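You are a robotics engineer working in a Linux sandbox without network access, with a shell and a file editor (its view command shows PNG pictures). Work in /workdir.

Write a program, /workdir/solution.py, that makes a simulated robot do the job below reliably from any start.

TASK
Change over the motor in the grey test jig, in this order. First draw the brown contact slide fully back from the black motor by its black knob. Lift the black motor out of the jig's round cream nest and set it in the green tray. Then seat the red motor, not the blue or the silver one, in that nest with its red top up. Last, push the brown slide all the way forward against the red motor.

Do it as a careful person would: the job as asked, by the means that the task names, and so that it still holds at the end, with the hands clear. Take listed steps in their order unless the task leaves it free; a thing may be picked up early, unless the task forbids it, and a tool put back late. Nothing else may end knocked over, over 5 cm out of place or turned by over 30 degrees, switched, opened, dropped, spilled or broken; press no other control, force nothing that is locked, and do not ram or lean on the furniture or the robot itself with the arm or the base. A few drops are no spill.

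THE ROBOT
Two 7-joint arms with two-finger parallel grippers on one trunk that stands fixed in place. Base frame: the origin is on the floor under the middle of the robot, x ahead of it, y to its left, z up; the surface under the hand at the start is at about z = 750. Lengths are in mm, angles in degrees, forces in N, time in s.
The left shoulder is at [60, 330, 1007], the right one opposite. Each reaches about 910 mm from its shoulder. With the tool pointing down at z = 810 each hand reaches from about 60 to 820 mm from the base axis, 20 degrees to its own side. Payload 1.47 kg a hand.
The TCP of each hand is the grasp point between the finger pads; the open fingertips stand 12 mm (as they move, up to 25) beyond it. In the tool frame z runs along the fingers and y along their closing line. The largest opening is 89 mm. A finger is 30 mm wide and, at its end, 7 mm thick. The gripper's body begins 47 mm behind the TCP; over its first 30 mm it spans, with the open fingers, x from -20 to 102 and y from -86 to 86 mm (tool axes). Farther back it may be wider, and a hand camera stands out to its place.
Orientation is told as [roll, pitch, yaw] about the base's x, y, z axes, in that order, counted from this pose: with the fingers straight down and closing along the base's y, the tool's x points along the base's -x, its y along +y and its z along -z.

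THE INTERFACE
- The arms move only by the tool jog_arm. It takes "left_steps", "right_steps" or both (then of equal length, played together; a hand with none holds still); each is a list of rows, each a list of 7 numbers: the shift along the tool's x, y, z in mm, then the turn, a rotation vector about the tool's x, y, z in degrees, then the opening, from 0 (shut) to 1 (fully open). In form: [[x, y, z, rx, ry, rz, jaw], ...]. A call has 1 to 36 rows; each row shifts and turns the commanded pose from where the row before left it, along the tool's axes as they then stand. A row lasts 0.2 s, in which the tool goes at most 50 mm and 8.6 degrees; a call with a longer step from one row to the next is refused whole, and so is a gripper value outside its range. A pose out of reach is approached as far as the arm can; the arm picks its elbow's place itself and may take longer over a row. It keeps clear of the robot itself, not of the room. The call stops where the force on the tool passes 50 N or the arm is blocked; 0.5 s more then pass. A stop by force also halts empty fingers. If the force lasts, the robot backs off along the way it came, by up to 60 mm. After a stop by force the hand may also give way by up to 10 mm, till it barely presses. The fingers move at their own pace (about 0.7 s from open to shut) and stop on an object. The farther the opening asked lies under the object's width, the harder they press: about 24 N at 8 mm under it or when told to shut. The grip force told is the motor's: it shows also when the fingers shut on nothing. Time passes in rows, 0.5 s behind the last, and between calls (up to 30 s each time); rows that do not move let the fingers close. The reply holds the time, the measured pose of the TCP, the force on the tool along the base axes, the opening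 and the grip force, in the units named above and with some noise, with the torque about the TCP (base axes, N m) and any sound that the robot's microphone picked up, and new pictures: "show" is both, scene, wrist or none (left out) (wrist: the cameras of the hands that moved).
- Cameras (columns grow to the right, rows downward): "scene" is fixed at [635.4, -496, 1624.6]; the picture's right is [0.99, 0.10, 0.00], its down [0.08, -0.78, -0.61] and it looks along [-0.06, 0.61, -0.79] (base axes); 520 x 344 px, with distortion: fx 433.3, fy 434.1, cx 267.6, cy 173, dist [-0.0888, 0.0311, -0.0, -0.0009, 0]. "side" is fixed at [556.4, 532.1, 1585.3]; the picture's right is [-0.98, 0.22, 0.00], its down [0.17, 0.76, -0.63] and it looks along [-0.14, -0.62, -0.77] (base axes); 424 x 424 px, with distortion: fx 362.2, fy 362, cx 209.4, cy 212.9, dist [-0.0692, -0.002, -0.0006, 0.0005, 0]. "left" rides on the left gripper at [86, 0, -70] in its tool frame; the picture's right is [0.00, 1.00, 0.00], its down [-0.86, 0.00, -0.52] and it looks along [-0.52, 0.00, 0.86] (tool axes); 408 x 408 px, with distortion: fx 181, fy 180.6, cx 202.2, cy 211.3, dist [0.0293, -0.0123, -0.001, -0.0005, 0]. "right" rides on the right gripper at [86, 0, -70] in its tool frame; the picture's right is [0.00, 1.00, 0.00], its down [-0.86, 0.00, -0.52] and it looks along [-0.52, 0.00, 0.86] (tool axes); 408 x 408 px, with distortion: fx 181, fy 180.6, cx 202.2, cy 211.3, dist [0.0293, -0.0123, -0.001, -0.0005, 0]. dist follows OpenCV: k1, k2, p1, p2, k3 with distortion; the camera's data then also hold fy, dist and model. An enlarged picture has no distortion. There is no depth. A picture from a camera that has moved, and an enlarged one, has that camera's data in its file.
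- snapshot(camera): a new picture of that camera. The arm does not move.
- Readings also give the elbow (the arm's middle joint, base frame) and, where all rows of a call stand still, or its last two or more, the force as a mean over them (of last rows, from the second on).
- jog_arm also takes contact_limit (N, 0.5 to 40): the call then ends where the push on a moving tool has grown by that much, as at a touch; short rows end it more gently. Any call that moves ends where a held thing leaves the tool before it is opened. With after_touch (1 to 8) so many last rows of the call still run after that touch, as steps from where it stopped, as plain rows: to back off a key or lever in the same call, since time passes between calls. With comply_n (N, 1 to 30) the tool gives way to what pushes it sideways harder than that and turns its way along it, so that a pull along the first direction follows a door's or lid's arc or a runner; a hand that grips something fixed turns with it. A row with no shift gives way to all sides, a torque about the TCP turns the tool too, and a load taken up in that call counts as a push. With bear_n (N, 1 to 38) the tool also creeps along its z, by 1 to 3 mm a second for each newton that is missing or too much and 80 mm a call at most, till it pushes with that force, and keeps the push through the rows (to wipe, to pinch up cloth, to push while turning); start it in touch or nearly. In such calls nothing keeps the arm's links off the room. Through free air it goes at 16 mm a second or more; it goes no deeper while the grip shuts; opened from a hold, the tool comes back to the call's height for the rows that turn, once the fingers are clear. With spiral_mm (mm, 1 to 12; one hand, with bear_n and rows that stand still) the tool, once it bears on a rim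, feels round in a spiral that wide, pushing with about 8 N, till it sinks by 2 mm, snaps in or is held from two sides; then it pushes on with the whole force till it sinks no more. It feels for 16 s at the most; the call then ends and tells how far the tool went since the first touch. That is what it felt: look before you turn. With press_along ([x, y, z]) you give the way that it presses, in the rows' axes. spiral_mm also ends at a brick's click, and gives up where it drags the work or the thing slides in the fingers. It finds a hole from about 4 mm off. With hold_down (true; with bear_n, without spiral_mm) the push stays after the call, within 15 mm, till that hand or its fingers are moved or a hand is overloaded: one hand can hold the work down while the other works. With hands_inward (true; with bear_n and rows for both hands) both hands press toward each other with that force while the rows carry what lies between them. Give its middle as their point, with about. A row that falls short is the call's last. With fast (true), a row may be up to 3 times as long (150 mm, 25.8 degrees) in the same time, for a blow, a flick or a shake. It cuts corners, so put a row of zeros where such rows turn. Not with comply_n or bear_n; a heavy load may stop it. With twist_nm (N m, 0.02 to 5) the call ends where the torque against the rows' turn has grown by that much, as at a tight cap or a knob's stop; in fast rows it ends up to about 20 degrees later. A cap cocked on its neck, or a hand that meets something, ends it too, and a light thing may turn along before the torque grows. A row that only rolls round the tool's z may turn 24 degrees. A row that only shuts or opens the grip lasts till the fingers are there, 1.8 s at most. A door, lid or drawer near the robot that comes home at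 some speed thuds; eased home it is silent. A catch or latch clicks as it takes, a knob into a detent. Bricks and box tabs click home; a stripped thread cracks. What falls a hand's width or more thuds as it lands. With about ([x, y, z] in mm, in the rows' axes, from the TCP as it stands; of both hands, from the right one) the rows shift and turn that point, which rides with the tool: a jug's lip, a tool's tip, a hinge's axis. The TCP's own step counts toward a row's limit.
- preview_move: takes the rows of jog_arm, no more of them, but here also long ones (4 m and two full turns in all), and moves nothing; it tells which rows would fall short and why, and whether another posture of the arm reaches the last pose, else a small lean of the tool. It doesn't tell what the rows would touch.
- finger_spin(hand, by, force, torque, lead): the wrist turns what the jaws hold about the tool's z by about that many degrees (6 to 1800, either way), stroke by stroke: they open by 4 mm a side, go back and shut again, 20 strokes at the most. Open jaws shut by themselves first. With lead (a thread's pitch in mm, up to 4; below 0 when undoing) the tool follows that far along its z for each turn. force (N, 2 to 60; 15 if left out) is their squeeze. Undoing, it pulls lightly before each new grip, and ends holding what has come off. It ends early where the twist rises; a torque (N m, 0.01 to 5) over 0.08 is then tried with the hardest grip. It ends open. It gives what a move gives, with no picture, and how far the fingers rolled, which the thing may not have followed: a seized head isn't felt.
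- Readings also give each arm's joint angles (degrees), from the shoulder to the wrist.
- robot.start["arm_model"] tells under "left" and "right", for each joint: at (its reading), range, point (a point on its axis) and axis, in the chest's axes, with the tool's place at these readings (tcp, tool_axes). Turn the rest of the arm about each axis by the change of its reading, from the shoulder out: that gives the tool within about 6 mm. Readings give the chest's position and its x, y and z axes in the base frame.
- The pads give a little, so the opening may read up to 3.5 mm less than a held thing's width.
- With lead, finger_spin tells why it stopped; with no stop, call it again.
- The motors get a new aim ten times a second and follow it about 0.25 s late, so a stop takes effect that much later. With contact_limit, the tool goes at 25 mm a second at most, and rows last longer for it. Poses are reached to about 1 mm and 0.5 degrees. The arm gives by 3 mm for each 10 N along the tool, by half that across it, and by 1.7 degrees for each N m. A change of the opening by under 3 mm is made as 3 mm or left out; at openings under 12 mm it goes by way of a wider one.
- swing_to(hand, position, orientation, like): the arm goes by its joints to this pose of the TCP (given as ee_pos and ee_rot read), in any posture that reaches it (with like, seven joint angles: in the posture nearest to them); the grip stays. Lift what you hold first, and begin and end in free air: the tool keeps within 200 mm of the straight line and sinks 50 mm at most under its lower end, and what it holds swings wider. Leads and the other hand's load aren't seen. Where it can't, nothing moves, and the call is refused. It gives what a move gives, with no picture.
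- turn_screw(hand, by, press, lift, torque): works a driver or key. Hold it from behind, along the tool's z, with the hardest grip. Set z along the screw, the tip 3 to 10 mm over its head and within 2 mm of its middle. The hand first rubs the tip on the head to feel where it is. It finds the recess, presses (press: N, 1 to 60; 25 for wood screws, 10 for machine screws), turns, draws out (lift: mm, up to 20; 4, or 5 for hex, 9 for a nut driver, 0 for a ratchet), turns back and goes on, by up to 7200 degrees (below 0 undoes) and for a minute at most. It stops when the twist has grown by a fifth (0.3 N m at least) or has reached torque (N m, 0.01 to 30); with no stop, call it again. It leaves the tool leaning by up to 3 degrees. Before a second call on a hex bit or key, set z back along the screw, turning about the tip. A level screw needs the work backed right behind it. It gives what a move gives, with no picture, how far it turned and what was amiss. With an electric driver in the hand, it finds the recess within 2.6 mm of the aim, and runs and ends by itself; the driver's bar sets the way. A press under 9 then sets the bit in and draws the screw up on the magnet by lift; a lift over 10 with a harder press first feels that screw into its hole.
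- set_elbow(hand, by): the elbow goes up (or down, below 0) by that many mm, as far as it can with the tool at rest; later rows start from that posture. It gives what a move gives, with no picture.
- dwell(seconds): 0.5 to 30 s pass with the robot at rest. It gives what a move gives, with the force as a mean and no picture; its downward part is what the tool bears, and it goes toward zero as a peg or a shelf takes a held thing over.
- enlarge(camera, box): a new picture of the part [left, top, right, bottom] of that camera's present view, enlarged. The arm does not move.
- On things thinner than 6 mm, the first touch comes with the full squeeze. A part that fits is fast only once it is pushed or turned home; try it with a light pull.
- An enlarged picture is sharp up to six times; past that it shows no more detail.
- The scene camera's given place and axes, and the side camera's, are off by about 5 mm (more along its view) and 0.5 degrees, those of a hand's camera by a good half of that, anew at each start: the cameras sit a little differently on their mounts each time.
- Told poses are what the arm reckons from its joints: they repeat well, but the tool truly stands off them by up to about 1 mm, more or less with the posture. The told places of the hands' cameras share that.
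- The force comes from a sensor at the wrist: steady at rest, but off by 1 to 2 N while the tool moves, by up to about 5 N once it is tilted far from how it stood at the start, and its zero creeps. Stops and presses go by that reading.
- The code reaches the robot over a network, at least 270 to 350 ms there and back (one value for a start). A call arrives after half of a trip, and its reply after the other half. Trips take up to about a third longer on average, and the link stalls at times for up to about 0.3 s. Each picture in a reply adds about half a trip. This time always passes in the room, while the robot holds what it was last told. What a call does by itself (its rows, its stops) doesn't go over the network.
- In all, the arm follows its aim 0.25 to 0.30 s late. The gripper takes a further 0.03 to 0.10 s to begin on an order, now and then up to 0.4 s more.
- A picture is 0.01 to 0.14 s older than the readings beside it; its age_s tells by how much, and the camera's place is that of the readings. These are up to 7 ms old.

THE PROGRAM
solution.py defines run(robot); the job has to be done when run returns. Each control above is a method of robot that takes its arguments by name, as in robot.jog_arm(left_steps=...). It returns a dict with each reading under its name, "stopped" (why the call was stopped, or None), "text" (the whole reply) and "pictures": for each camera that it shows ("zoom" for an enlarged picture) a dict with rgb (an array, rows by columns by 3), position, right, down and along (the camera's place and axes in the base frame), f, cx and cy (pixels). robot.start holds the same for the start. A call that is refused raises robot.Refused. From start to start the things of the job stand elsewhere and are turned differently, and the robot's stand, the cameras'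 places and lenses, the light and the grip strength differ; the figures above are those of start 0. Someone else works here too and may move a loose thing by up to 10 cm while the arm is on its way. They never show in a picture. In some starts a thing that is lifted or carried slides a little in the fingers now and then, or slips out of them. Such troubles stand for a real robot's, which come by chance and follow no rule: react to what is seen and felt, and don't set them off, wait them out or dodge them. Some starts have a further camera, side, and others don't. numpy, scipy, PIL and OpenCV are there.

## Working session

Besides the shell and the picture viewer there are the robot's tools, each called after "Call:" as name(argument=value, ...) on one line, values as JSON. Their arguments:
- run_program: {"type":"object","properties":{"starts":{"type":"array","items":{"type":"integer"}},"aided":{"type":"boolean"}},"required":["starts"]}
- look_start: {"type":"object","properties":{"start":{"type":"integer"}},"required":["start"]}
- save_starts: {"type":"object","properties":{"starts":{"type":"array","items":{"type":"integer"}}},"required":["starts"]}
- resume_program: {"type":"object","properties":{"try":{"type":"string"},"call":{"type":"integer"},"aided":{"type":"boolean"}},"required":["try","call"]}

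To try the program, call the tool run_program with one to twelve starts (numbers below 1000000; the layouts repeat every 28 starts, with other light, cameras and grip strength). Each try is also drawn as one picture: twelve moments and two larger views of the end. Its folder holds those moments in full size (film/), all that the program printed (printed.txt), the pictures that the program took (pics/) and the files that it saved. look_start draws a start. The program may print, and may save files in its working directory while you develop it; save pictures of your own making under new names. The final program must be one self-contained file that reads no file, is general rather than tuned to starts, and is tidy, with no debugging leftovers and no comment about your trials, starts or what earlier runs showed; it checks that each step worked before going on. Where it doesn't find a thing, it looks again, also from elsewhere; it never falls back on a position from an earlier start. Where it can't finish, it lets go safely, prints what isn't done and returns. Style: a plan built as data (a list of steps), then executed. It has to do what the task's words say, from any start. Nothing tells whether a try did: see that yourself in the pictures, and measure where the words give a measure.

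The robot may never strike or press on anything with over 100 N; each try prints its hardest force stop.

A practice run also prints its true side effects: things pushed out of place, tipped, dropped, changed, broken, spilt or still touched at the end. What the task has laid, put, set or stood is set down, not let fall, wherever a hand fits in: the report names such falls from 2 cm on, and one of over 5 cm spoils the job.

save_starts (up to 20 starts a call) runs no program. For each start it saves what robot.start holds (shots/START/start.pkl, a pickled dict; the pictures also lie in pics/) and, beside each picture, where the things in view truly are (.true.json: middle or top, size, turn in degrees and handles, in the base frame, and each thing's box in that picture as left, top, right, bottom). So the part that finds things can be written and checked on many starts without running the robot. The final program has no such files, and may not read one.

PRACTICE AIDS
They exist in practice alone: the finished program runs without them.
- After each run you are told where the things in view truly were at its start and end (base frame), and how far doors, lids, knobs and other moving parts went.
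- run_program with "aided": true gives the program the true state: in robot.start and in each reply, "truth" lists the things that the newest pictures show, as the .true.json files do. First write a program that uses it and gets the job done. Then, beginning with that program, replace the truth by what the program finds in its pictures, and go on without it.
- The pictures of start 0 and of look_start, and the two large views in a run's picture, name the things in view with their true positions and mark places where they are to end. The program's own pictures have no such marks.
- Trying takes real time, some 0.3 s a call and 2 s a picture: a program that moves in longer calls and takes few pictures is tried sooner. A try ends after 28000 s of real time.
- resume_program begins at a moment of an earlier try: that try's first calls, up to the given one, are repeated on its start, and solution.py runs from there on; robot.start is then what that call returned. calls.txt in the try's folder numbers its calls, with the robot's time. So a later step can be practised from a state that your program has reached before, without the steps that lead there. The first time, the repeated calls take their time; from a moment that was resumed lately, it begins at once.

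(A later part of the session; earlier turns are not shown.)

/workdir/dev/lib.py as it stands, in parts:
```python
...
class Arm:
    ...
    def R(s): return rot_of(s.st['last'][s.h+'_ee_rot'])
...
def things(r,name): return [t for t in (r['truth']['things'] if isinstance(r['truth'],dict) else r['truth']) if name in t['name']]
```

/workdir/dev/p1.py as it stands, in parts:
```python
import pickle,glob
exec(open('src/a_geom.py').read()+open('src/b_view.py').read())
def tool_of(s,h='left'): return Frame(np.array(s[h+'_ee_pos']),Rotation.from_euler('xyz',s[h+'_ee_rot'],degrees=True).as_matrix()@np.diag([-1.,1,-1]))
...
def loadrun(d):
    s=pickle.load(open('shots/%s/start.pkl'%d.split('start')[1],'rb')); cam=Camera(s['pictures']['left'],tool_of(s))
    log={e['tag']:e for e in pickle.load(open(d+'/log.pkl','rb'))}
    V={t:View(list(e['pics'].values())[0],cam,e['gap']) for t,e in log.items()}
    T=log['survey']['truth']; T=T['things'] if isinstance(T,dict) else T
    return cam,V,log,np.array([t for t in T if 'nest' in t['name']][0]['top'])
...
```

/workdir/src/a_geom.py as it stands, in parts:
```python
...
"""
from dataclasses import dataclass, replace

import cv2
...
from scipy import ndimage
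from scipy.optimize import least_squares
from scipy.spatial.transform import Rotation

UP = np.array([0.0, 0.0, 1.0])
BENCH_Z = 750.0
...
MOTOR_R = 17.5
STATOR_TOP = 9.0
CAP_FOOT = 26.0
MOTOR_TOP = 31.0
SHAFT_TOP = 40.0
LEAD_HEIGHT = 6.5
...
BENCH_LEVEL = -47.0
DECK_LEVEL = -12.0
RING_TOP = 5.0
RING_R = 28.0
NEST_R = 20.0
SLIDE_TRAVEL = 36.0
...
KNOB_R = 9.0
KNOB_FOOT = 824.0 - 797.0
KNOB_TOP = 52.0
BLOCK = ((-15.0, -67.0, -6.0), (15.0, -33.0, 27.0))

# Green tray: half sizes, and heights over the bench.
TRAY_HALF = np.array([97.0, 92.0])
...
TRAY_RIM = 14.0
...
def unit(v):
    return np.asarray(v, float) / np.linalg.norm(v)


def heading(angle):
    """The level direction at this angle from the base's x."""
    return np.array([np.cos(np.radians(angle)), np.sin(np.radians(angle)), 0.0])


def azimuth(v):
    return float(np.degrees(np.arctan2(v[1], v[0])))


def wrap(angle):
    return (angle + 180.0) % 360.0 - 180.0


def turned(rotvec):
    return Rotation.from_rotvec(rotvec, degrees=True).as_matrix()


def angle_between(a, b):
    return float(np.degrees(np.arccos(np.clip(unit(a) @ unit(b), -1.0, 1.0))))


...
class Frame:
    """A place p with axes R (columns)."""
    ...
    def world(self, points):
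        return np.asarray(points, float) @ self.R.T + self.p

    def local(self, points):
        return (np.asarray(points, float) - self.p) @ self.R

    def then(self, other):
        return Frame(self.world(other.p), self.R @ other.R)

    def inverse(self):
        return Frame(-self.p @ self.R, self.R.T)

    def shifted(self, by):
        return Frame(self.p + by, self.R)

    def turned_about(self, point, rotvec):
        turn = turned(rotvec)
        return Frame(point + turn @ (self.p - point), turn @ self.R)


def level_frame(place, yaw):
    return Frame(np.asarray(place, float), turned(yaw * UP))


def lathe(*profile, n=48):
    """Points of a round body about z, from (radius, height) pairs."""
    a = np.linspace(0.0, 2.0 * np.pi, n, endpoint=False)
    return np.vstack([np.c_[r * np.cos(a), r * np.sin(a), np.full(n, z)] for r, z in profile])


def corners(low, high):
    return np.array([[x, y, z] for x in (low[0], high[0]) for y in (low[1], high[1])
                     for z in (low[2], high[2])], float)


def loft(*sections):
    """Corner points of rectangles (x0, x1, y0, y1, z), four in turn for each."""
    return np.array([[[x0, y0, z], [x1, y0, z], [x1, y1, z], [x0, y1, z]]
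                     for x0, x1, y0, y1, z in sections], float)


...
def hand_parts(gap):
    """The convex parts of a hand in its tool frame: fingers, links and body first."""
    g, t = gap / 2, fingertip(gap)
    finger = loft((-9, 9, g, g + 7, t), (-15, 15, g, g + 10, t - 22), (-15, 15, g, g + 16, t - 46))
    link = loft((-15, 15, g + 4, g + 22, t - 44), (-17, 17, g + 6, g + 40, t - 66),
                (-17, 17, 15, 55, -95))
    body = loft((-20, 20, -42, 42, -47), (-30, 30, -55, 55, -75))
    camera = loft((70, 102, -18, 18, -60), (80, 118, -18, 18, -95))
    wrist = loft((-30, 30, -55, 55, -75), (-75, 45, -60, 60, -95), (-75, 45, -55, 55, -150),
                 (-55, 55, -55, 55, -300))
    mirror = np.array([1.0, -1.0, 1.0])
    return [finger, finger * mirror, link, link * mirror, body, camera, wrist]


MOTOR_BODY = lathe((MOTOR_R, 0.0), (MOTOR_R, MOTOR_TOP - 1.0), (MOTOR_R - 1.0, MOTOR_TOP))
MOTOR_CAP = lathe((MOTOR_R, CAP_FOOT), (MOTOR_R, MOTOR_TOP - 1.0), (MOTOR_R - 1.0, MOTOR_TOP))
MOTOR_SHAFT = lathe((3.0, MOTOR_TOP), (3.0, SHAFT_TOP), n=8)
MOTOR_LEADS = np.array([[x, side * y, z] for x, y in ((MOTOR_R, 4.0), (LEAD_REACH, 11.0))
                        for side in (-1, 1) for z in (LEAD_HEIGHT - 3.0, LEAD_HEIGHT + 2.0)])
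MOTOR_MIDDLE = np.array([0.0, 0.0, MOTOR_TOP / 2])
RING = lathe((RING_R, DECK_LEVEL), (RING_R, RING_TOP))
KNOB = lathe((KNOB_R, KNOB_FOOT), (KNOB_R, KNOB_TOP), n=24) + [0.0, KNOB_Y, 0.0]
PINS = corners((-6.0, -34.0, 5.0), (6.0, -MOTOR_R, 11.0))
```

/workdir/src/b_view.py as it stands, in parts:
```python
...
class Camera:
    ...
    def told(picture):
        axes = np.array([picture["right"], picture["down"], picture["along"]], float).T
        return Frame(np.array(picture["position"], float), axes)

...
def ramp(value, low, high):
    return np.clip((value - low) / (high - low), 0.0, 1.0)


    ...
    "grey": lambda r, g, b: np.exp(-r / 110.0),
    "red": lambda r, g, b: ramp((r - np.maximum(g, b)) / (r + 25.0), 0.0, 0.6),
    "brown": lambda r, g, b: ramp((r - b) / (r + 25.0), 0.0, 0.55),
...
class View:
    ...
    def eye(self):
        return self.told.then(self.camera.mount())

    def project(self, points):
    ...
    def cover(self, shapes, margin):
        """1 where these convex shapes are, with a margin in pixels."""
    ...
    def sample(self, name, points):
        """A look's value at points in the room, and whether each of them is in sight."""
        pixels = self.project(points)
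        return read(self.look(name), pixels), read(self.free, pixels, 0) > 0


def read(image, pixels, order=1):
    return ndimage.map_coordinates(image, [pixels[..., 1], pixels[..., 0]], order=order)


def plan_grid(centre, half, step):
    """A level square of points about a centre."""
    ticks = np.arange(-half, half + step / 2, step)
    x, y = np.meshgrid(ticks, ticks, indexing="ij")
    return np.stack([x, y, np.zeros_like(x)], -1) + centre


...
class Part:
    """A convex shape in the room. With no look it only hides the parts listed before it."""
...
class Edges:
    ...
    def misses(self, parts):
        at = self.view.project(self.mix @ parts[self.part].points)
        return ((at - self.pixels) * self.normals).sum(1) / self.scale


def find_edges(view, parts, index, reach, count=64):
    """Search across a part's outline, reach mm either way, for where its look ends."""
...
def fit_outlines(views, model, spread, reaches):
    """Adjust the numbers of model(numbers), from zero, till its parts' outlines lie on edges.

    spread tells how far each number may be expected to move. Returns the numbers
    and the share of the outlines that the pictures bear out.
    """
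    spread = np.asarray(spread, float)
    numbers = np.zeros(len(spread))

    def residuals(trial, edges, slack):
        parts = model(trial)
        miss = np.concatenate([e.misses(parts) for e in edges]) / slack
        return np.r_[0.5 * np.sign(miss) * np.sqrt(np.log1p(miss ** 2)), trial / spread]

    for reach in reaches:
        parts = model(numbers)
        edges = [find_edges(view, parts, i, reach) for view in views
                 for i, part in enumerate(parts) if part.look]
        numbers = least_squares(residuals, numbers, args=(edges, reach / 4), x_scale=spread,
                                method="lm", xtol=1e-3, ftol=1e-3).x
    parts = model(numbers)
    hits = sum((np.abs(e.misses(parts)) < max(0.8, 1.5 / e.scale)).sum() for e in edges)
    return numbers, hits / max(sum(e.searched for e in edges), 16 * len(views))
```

View /workdir/dev/m.png

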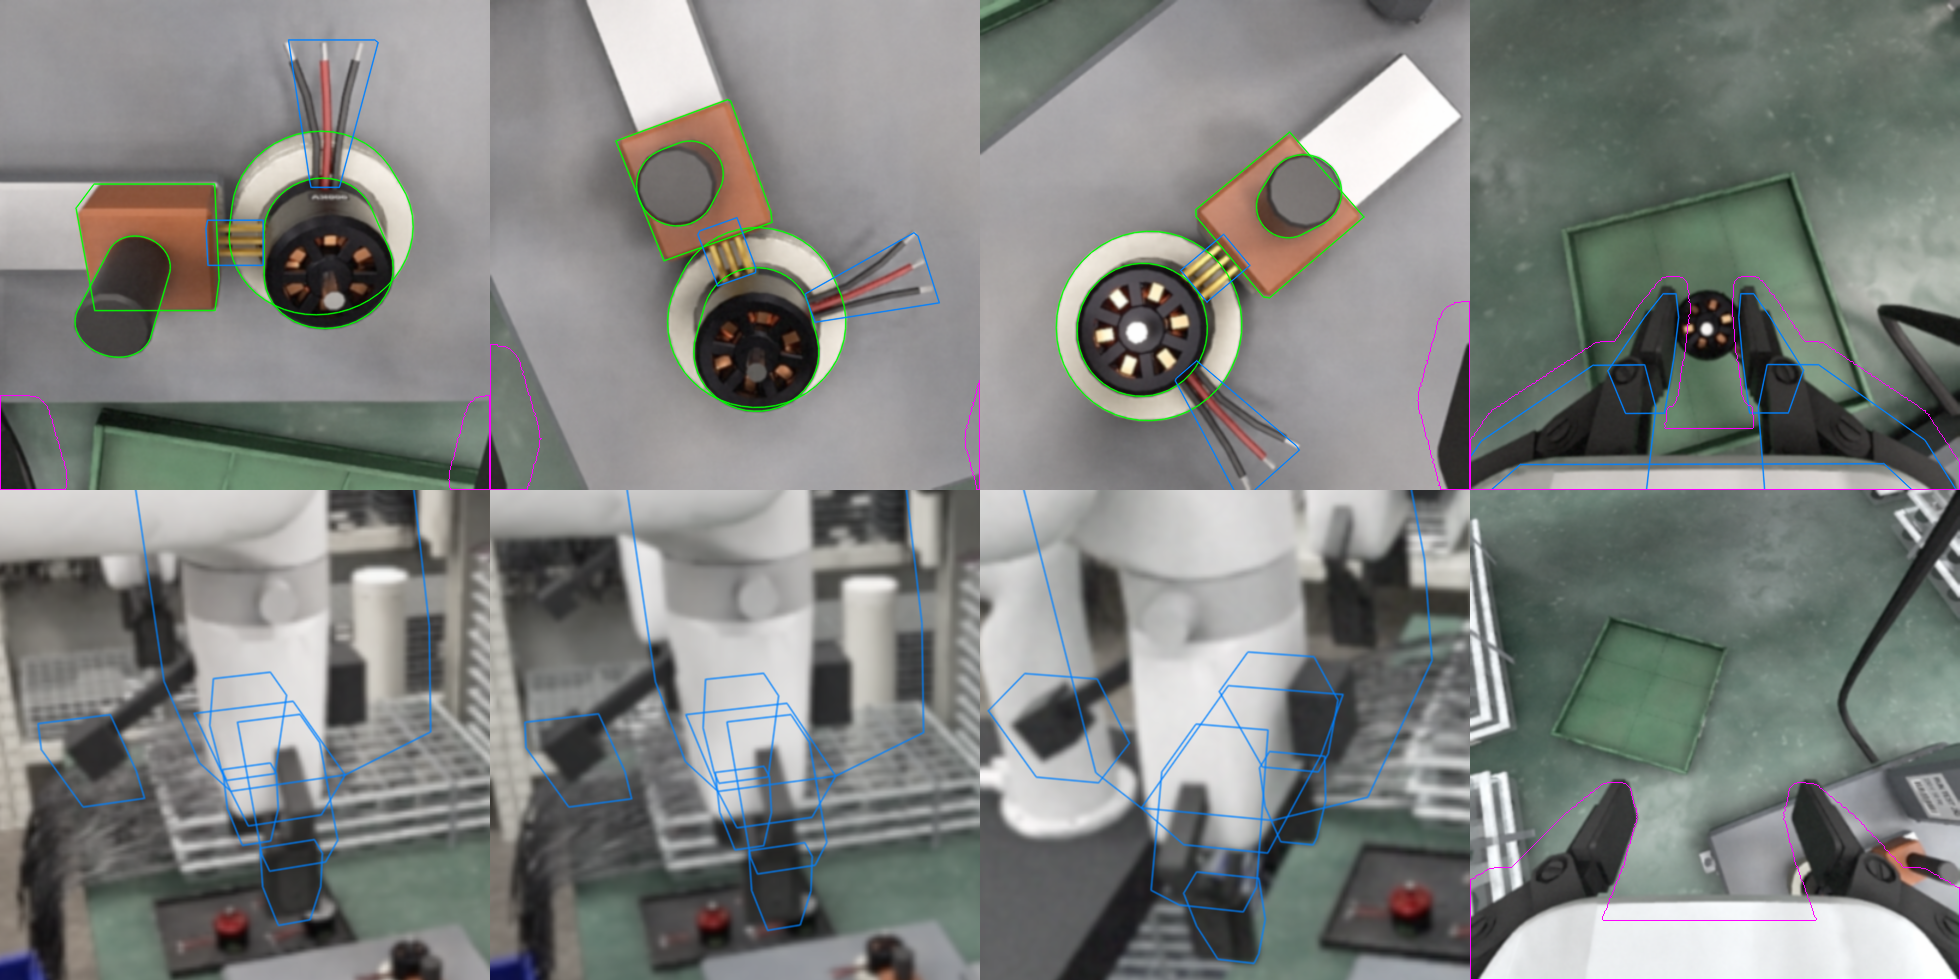

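```bash
cd /workdir; python - <<'E'
s=open('src/a_geom.py').read()
s=s.replace("from scipy.optimize import least_squares\n","").replace("from dataclasses import dataclass, replace","from dataclasses import dataclass\nfrom itertools import islice")
s=s.replace("MOTOR_TOP = 31.0","MOTOR_TOP = 30.0").replace("CAP_FOOT = 26.0","CAP_FOOT = 25.0").replace("KNOB_FOOT = 824.0 - 797.0\nKNOB_TOP = 52.0\nBLOCK = ((-15.0, -67.0, -6.0), (15.0, -33.0, 27.0))\n","""KNOB_TOP = 53.5
BLOCK_TOP = 22.0
BLOCK_Y = -49.5
DECK = (-152.0, 84.0, -222.0, 82.0, DECK_LEVEL)      # x from, x to, y from, y to, top
RAIL = (-15.0, 15.0, -128.0, -29.0, 3.0)
DISPLAY = (18.0, 84.0, -222.0, -130.0, 88.0)
DIAL = (-105.0, -160.0, 36.0, 18.0)                  # x, y, radius, top
CABLE = np.array([[93, -144, -38], [169, -141, -24], [195, -126, 86], [203, -77, 253],
                  [209, -50, 372]], float)
SPARE_SPOT = np.array([-88.0, 10.0, DECK_LEVEL])     # free deck, to take a new grip on

# The free room about the jig: goods are stacked to both sides, and a shelf hangs over the back.
FREE_WIDTH = (-330.0, 285.0)
STACK_LEVEL = 60.0
SHELF_FRONT = 195.0
SHELF_LEVEL = 385.0
""").replace("KNOB_FOOT","BLOCK_TOP")
a=s.index("    finger = loft("); b=s.index("    mirror = ")
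s=s[:a]+"""    finger = loft((-15, 15, g, g + 7, t), (-15, 15, g, g + 11, t - 22), (-15, 15, g, g + 17, t - 46))
    link = loft((-15, 15, g + 4, g + 24, t - 44), (-17, 17, g + 6, g + 40, t - 66),
                (-17, 17, 15, 55, -95))
    body = loft((-22, 22, -42, 42, -47), (-35, 35, -55, 55, -75))
    camera = loft((70, 102, -16, 16, -60), (80, 116, -16, 16, -95))
    wrist = loft((-35, 35, -55, 55, -75), (-68, 45, -60, 60, -105), (-68, 45, -55, 55, -150),
                 (-52, 52, -52, 52, -300))
"""+s[b:]
s=s.replace("MOTOR_BODY = ",'''def hand_points(gap):
    """Points all over a hand's skin, closest on the fingers."""
    points = []
    for i, part in enumerate(hand_parts(gap)):
        for near, far in zip(part, part[1:]):
            rings = np.linspace(near, far, 2 + int(abs(far[0, 2] - near[0, 2]) / (5 if i < 2 else 14)))
            points.append(np.linspace(rings, np.roll(rings, 1, axis=1), 7).reshape(-1, 3))
    return np.vstack(points)


def tool_axes(yaw, lean=(0.0, 0.0, 0.0)):
    """Fingers down and turned by yaw, then leant by a level rotation vector."""
    return turned(lean) @ turned(yaw * UP) @ np.diag([-1.0, 1.0, -1.0])


def lean_toward(direction, angle):
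    """The lean that points the fingers toward a level direction."""
    return angle * np.cross(heading(direction), UP)


def yaw_and_lean(axes):
    """The inverse of tool_axes; the yaw is counted the way the wrist can turn."""
    pivot = np.cross(-UP, axes[:, 2])
    lean = pivot / max(np.linalg.norm(pivot), 1e-9) * angle_between(-UP, axes[:, 2])
    return (azimuth(-turned(-lean) @ axes[:, 0]) + 45.0) % 360.0 - 45.0, lean


def between(start, goal, step, turn):
    """Tool poses from after start up to goal, at most step and turn apart."""
    (yaw0, lean0), (yaw1, lean1) = yaw_and_lean(start.R), yaw_and_lean(goal.R)
    sweep = 1.1 * np.hypot(yaw1 - yaw0, np.linalg.norm(lean1 - lean0))
    count = int(max(np.linalg.norm(goal.p - start.p) / step, sweep / turn)) + 1
    return [Frame(start.p + t * (goal.p - start.p),
                  tool_axes(yaw0 + t * (yaw1 - yaw0), lean0 + t * (lean1 - lean0)))
            for t in np.arange(1, count + 1) / count]


MOTOR_BODY = ''',1)
s=s.replace("RING = lathe","""MOTOR_POINTS = np.vstack([lathe((MOTOR_R, 0.0), (8.0, 0.0), (MOTOR_R, MOTOR_TOP), n=16), MOTOR_SHAFT,
                          *np.linspace(MOTOR_LEADS[:4], MOTOR_LEADS[4:], 6)])
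BLOCK = corners((-16.0, BLOCK_Y - 17.5, 3.0), (16.0, BLOCK_Y + 17.5, BLOCK_TOP))
RING = lathe""").replace("PINS = corners((-6.0, -34.0","PINS = corners((-6.0, -32.0")
open('src/a_geom.py','w').write(s)

s=open('src/b_view.py').read()
s=s.replace('''ramp((r - np.maximum(g, b)) / (r + 25.0), 0.0, 0.6),''','''ramp((r - g - 2.0 * np.maximum(g - b, 0.0)) / (r + 25.0), 0.05, 0.55),
    "blue": lambda r, g, b: ramp((b - np.maximum(r, g)) / (b + 25.0), 0.05, 0.45),
    "silver": lambda r, g, b: ramp(np.minimum(r, b), 50.0, 170.0),''')
a=s.index("    def residuals(trial"); b=s.index("    parts = model(numbers)\n    hits")
s=s[:a]+'''    def misses(trial):
        shapes = model(trial)
        return np.concatenate([e.misses(shapes) for e in edges])

    for reach in reaches:
        parts = model(numbers)
        edges = [find_edges(view, parts, i, reach) for view in views
                 for i, part in enumerate(parts) if part.look]
        miss = misses(numbers)
        slopes = np.stack([misses(numbers + nudge) - miss for nudge in np.diag(spread) / 100], 1) * 100
        slack, change = reach / 4, np.zeros(len(spread))
        for width in (3.0, 2.0, 1.0, 1.0):
            weight = 0.25 / (slack ** 2 + ((miss + slopes @ change) / width) ** 2)
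            change = -np.linalg.solve(slopes.T * weight @ slopes + np.eye(len(spread)),
                                      slopes.T @ (weight * miss) + numbers / spread)
        numbers = numbers + change * spread
'''+s[b:]
open('src/b_view.py','w').write(s)
E
cat > src/c_find.py <<'E'

# ---------------------------------------------------------------- finding things

def ring_mean(values, seen, step, outer, inner=0.0):
    """About each cell of a plan, the mean over a disc or ring, and the share of it in sight."""
    radius = np.linalg.norm(plan_grid(0.0, step * np.ceil(outer / step), step), axis=-1)
    kernel = ((radius <= outer) & (radius >= inner)).astype(np.float32)
    total, share = (cv2.filter2D(layer.astype(np.float32), -1, kernel / kernel.sum(),
                                 borderType=cv2.BORDER_CONSTANT) for layer in (values * seen, seen))
    return total / np.maximum(share, 1e-3), share


def blob_scores(views, look, grid, step):
    """How much a motor-sized thing of this look stands out at each cell of a plan, in all views."""
    scores, weights = [], []
    for view in views:
        values, seen = view.sample(look, grid)
        inside, share = ring_mean(values, seen, step, 15.0)
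        scores.append(inside - ring_mean(values, seen, step, 33.0, 24.0)[0])
        weights.append(share > 0.8)
    scores, weights = np.array(scores), np.array(weights)
    mean = (scores * weights).sum(0) / np.maximum(weights.sum(0), 1)
    least = np.where(weights, scores, mean).min(0)
    return (mean + least) / 2 * np.minimum(weights.sum(0) / min(len(views), 2), 1.0)


def peaks(scores, grid, least, apart=30.0):
    """The (score, place) of the best cells, best first."""
    scores = scores.copy()
    while scores.max() > least:
        cell = np.unravel_index(scores.argmax(), scores.shape)
        yield float(scores[cell]), grid[cell]
        scores[np.linalg.norm((grid - grid[cell])[..., :2], axis=-1) < apart] = -np.inf


def spot_jig(view):
    """Rough places of the jig: a brown block with a cream ring beside it."""
    nest_z = BENCH_Z - BENCH_LEVEL
    grid = plan_grid(view.eye.p * [1, 1, 0] + [100.0, 0.0, nest_z + BLOCK_TOP], 330.0, 2.0)
    values, seen = view.sample("brown", grid)
    values = np.maximum(values - view.sample("red", grid)[0], 0.0)
    for _, block in islice(peaks(ring_mean(values * seen, np.ones_like(seen), 2.0, 20.0)[0], grid, 0.2), 2):
        near = plan_grid(block + (RING_TOP - BLOCK_TOP) * UP, 100.0, 1.0)
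        cream, visible = view.sample("cream", near)
        cream = np.clip(cream - np.median(cream[visible]), 0.0, 0.4) * (view.sample("brown", near)[0] < 0.5)
        score = ring_mean(cream, visible, 1.0, RING_R, NEST_R)[0] - ring_mean(cream, visible, 1.0, 38.0, 31.0)[0]
        score *= np.abs(np.linalg.norm((near - block)[..., :2], axis=-1) + BLOCK_Y) < 12.0
        for _, ring in islice(peaks(score, near, 0.04), 1):
            yield level_frame(ring - RING_TOP * UP, azimuth(ring - block) - 90.0)


def motor_parts(motor, colour, above=-np.inf):
    """A motor's parts; with no colour it only hides other things."""
    parts = [Part(motor.world(MOTOR_BODY), colour and "black", above)]
    if colour == "red":
        parts.append(Part(motor.world(MOTOR_CAP), "red"))
    return parts


def jig_parts(jig, drawn):
    """The ring, and the slide drawn back by so much."""
    slide = jig.shifted(-drawn * jig.R[:, 1])
    return [Part(jig.world(RING), "cream", jig.p[2]), Part(slide.world(PINS)),
            Part(slide.world(BLOCK), "brown"), Part(slide.world(KNOB), "grey")]


def seat_of(jig):
    """A motor's place in the nest, with its contact pads toward the slide."""
    return jig.then(level_frame(np.zeros(3), 180.0))


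def fit_jig(views, rough):
    """Measure the jig and, from views at different turns of the hand, the camera's mounting error."""
    def placed(x):
        return level_frame(rough.p + x[6:9], azimuth(rough.R[:, 0]) + x[9])

    def model(x):
        views[0].camera.error = x[:6]
        motor = seat_of(placed(x)).shifted([x[11], x[12], 0.0])
        return [*jig_parts(placed(x), x[10]), *motor_parts(motor, "black", motor.p[2] + STATOR_TOP),
                Part(motor.world(MOTOR_LEADS))]

    numbers, quality = fit_outlines(views, model, [3, 3, 5, 0.3, 0.3, 0.3, 10, 10, 3, 10, 1, 0.5, 0.5],
                                    (14, 12, 9, 7, 5, 3, 2, 1.5, 1.5))
    return placed(numbers), quality


def fit_slide(view, jig):
    """How far the slide is drawn back, and how well that fits."""
    def fit(guess):
        numbers, quality = fit_outlines(
            [view], lambda x: [*jig_parts(jig.shifted([x[1], x[2], 0.0]), guess + x[0]),
                               *motor_parts(seat_of(jig), None)], [10, 0.5, 0.5], (9, 6, 3, 1.5))
        return guess + numbers[0], quality

    return max(map(fit, np.linspace(0.0, SLIDE_TRAVEL, 4)), key=lambda result: result[1])


def fit_motor(views, guess, colour, spread, reaches):
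    """Shift a motor (three numbers) and tip it (two) onto its outline."""
    def placed(x):
        return guess.turned_about(guess.world(MOTOR_MIDDLE), guess.R[:, :2] @ x[3:]).shifted(x[:3])

    upright = guess.R[2, 2] > 0.97
    above = guess.p[2] + STATOR_TOP if upright else -np.inf
    numbers, quality = fit_outlines(views, lambda x: motor_parts(placed(x), colour, above), spread, reaches)
    return placed(numbers), quality


def fit_held_motor(view, tool, held, colour):
    """A motor's place in the tool frame, after it may have slid or pivoted between the pads."""
    def placed(x):
        return held.turned_about(held.world(MOTOR_MIDDLE), [0.0, x[3], 0.0]).shifted(x[:3])

    numbers, quality = fit_outlines([view], lambda x: motor_parts(tool.then(placed(x)), colour),
                                    [4, 0.5, 4, 4], (9, 6, 4, 2, 1.5, 1.5))
    return placed(numbers), quality


def find_leads(views, motor):
    """The motor turned so that its x runs along the red lead, and how plain that lead is."""
    angles = np.arange(0.0, 360.0, 1.5)
    spokes = np.array([heading(a) for a in angles])[:, None] * np.linspace(23.0, 48.0, 10)[:, None]
    points = motor.world(spokes + LEAD_HEIGHT * UP)
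    red, count = 0.0, 4.0
    for view in views:
        pixels, scale = view.project(points), view.scale(motor.p)
        seen = read(view.free & ~view.cover([motor.world(MOTOR_BODY)], 2.0 * scale), pixels, 0)
        wide = ndimage.maximum_filter(view.look("red"), int(1.5 * scale) + 1)
        red, count = red + (read(wide, pixels) * seen).sum(1), count + seen.sum(1)
    score = ndimage.gaussian_filter1d(red / count, 1.5, mode="wrap")
    return motor.then(level_frame(np.zeros(3), angles[score.argmax()])), float(score.max())


def cap_colour(views, motor):
    """Which of the four motors this is, by the colour of its top's edge."""
    rim = lathe((MOTOR_R - 1.0, MOTOR_TOP - 1.5))
    normals = (rim * [1, 1, 0] / MOTOR_R + UP) @ motor.R.T
    points = motor.world(rim)
    means = {}
    for look in ("red", "blue", "silver"):
        values = []
        for view in views:
            value, seen = view.sample(look, points)
            toward = view.eye.p - points
            values += list(value[seen & ((normals * toward).sum(1) > 0.5 * np.linalg.norm(toward, axis=1))])
        means[look] = np.median(values) if values else 0.0
    best = max(means, key=means.get)
    return best if means[best] > 0.3 else "black"


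def motor_at(middle, axis):
    turn = Rotation.align_vectors([axis], [UP])[0].as_matrix()
    return Frame(middle - turn @ MOTOR_MIDDLE, turn)


def measure_motor(views, middle, colour):
    """The pose of the motor near this place, standing or fallen, or None."""
    motor, quality = fit_motor(views, motor_at(middle, UP), colour, [8, 8, 3, 3, 3], (10, 7, 4, 2, 1.5))
    motor, lead = find_leads(views, motor)
    if quality > 0.8 and lead > 0.35 and cap_colour(views, motor) == colour:
        return motor
    grids = np.array([plan_grid(middle + rise * UP, 50.0, 2.0) for rise in (-6.0, 0.0, 6.0, 12.0)])
    scores = np.array([blob_scores(views, "black", grid, 2.0) for grid in grids])
    scores *= np.linalg.norm(grids - middle, axis=-1) < 22.0
    middle = grids[np.unravel_index(scores.argmax(), scores.shape)]
    axes = [UP, *(heading(a) for a in range(0, 180, 30)), *(heading(a) + 1.5 * UP for a in range(0, 360, 60))]
    best, best_score = None, 0.0
    for axis in axes:
        body = fit_motor(views, motor_at(middle, unit(axis)), "black", [6, 6, 6, 20, 20], (9, 6, 4, 2.5))[0]
        for way in (1.0, -1.0):
            motor, quality = fit_motor(views, motor_at(body.world(MOTOR_MIDDLE), way * body.R[:, 2]), colour,
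                                       [3, 3, 3, 10, 10], (3, 2, 1.5))
            motor, lead = find_leads(views, motor)
            score = quality + 0.4 * lead
            if quality > 0.55 and score > best_score and cap_colour(views, motor) == colour:
                best, best_score = motor, score
    return best


def measure_tray(view):
    """The green tray's place on the bench, or None."""
    step = 4.0
    grid = plan_grid(view.eye.p * [1, 1, 0] + (BENCH_Z + TRAY_RIM) * UP, 440.0, step)
    green, seen = view.sample("green", grid)
    threshold = (np.median(green[seen]) + ring_mean(green * seen, np.ones_like(seen), step, 30.0)[0].max()) / 2
    votes = (np.sign(green - threshold) * seen).astype(np.float32)
    cells = plan_grid(0.0, 160.0, step)
    best_score, rough = 0.0, None
    for yaw in range(0, 180, 5):
        beyond = (np.abs(level_frame(np.zeros(3), yaw).local(cells)[..., :2]) - TRAY_HALF).max(-1)
        pattern = np.where(beyond < 0.0, 1.0, np.where(beyond < 16.0, -1.0, 0.0)).astype(np.float32)
        scores = cv2.filter2D(votes, -1, pattern / np.abs(pattern).sum(), borderType=cv2.BORDER_CONSTANT)
        for best_score, place in islice(peaks(scores, grid, max(best_score, 0.25)), 1):
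            rough = level_frame(place - TRAY_RIM * UP, yaw)
    if rough is None:
        return None
    box = corners((*-TRAY_HALF, 0.0), (*TRAY_HALF, TRAY_RIM))

    def placed(x):
        return rough.then(level_frame([x[0], x[1], 0.0], x[2]))

    numbers, quality = fit_outlines([view], lambda x: [Part(placed(x).world(box), "green")],
                                    [6, 6, 4], (10, 6, 4))
    return placed(numbers) if quality > 0.4 else None

E
cat > dev/p2.py <<'E'
import time
exec(open('dev/p1.py').read().split("if __name__")[0]); exec(open('src/c_find.py').read())
np.set_printoptions(precision=1,suppress=True,linewidth=200)
def tru(e,name):
    T=e['truth']; T=T['things'] if isinstance(T,dict) else T
    return [t for t in T if t['name']==name]
def mot(m,n): return 'None' if m is None else '%s tilt %.1f lead %.0f'%(m.p-n,angle_between(m.R[:,2],UP),azimuth(m.R[:,0]))
if __name__=='__main__':
 for d in sorted(glob.glob('runs/006_*')):
    cam,V,log,n=loadrun(d); t0=time.time()
    r=list(spot_jig(V['survey'])); J,q=fit_jig([V['v1'],V['v2'],V['v3']],r[0])
    print(d,len(r),r[0].p-n,'%.0f'%azimuth(r[0].R[:,0]),'fit',J.p-n,'%.1f q %.2f'%(azimuth(J.R[:,0]),q),cam.error,'slide %.1f %.2f'%fit_slide(V['back'],J),'%.1f %.2f'%fit_slide(V['v1'],J))
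    tr=tru(log['tray'],'tested motor tray')[0]; o=[]
    for t in ('tray','overtray','set'):
        T=measure_tray(V[t]); o.append('None' if T is None else '%s %.0f'%((T.p-tr['top'])[:2],wrap(2*(azimuth(T.R[:,0])-tr['yaw']))/2))
    F=level_frame(np.array(tr['top'])-[0,0,4],tr['yaw'])
    x,q=fit_outlines([V['tray'],V['overtray'],V['set'],V['survey']],lambda x:[Part(F.world(corners((*(-TRAY_HALF-x[:2]),0),(*(TRAY_HALF+x[:2]),TRAY_RIM+x[2]))),'green')],[5,5,5],(10,6,4,3))
    print('   tray',o,x,'%.2f'%q,'black',mot(measure_motor([V['v1'],V['v2'],V['v3']],n+[2,2,15],'black'),n),'red',mot(measure_motor([V['r1'],V['r2']],n+[-128,165,-28],'red'),n+[-130,163,-43]))
    o=[]
    for t in ('heldr','heldr2'):
        tool=V[t].told.then(cam.on_tool.inverse()); h,q=fit_held_motor(V[t],tool,Frame(np.array([0,0,35.]),np.diag([1.,-1,-1])),'red'); o.append('%s %.1f q%.2f (tcp %s)'%(h.p,np.degrees(h.R[0,2]),q,tool.p-n))
    print('   held',o,'%.1fs'%(time.time()-t0), np.median(V['survey'].rgb[tuple(V['survey'].project(n+[[-100,y,-12] for y in range(-60,60,10)]).astype(int).T[::-1])],0))
E
python dev/p2.py
```

```text
runs/006_start0 2 [0.6 1.6 0. ] -5 fit [ 0.4 -0.6 -0.8] -0.2 q 0.95 [-2.7 -0.1 -4.4 -0.2  0.   0.1] slide 37.4 0.91 0.6 0.99
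   tray ['[-1.4 -0. ] -1', '[4.1 1.7] -1', '[3.5 0.8] -1'] [ 1.8  1.5 -4.2] 0.85 black [ 1.  -0.2 -1.7] tilt 1.9 lead 180 red [-0.8 -1.   0. ] tilt 3.0 lead 175
   held ['[-0.7  0.3 36.6] -3.5 q0.75 (tcp [-130.   164.5   -6.6])', '[-2.6  0.3 37.7] 1.5 q0.87 (tcp [ 0.1  1.2 50.6])'] 1.4s [100.7  99.1  96.7]
runs/006_start1 2 [-3.8  2.7  0. ] -4 fit [ 0.6  0.1 -2. ] -0.3 q 0.95 [-1.5 -0.5 -1.1 -0.2 -0.1  0.1] slide 36.8 0.92 0.5 0.95
   tray ['[-1.9  0.6] 0', '[-2.1  1.1] 0', '[2.3 2.6] 0'] [ 1.5  2.2 -6.3] 0.93 black [ 0.6  0.6 -2.2] tilt 1.3 lead -179 red [-1.7 -0.8 -0.4] tilt 4.5 lead 175
   held ['[-1.7 -0.  37.9] -3.9 q0.82 (tcp [-131.3  161.3   -6.4])', '[-3.4  0.1 38.6] 2.4 q0.88 (tcp [ 0.1 -0.1 49.9])'] 1.4s [153.3 148.  144.6]
runs/006_start2 2 [ 1.3 -0.9  0. ] -5 fit [-0.2  0.3 -1.1] 0.2 q 0.95 [ 1.2 -4.2  1.2  0.2  0.1 -0.1] slide 37.0 0.92 0.5 0.95
   tray ['[-1.2  3. ] 0', '[4.2 1.4] 1', '[2. 1.] -0'] [ 0.2  0.6 -4.1] 1.00 black [ 0.4  0.6 -1.6] tilt 1.5 lead 180 red [-1.5 -0.3 -0.5] tilt 3.2 lead 175
   held ['[-0.2 -0.2 34.2] -4.4 q0.82 (tcp [-131.   161.3   -8.8])', '[-2.5 -0.1 35.4] 2.6 q0.89 (tcp [-0.2 -0.5 48.3])'] 1.4s [134.2 130.4 130.8]
runs/006_start3 2 [-1.8 -0.6  0. ] -1 fit [-0.1 -0.6 -0.7] 0.3 q 0.95 [-1.1  0.1  0.1 -0.2 -0.1  0. ] slide 37.1 0.95 0.6 0.97
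   tray ['[3. 0.] -90', '[ 9.  -0.3] 89', '[4.8 0.6] 0'] [ 0.5  0.2 -3.2] 0.96 black [ 1.1 -0.4 -2.2] tilt 2.7 lead 180 red [-0.5 -0.9 -0.2] tilt 1.6 lead 175
   held ['[-1.6 -0.2 38.2] -2.9 q0.82 (tcp [-131.3  161.8   -4.9])', '[-3.9 -0.1 39.6] 3.0 q0.90 (tcp [-0.5 -0.4 51.3])'] 1.3s [170.5 169.4 169.5]
runs/006_start4 2 [-4.1  2.2  0. ] -5 fit [ 0.7  0.2 -2.2] -0.3 q 0.95 [ 0.2  0.5  1.6 -0.1 -0.2  0.2] slide 37.1 0.91 0.7 0.95
   tray ['[-2.7  0.1] -1', '[0.7 4. ] -1', '[0.4 4.1] -1'] [ 2.1 -2.6  0.5] 0.94 black [ 1.3  0.8 -3.1] tilt 2.0 lead 180 red [-1.8 -1.  -0.3] tilt 3.7 lead 175
   held ['[-1.1 -0.1 37.8] -3.2 q0.83 (tcp [-130.5  162.    -6.6])', '[-3.   0.  38.8] 2.5 q0.87 (tcp [ 0.1 -0.4 49.5])'] 1.1s [134.9 136.3 143.7]
runs/006_start5 2 [1.4 1.2 0. ] -6 fit [ 1.1 -0.3 -2.6] -0.3 q 0.95 [-2.7  0.2 -6.1 -0.1  0.1  0.1] slide 37.1 0.92 0.4 0.96
   tray ['[-1.9 -0.2] 1', '[ 2.6 -2.8] -90', '[1.2 4. ] 0'] [ 0.1 -0.8 -2.1] 0.89 black [ 1.5 -0.1 -3.2] tilt 1.4 lead 180 red [-1.6 -1.7 -0.4] tilt 4.3 lead 175
   held ['[-1.6 -0.  36.2] -3.9 q0.81 (tcp [-130.9  161.3   -8.6])', '[-3.4 -0.1 37. ] 2.2 q0.85 (tcp [ 0.2 -0.3 49.1])'] 1.1s [115.1 116.3 119.5]
```

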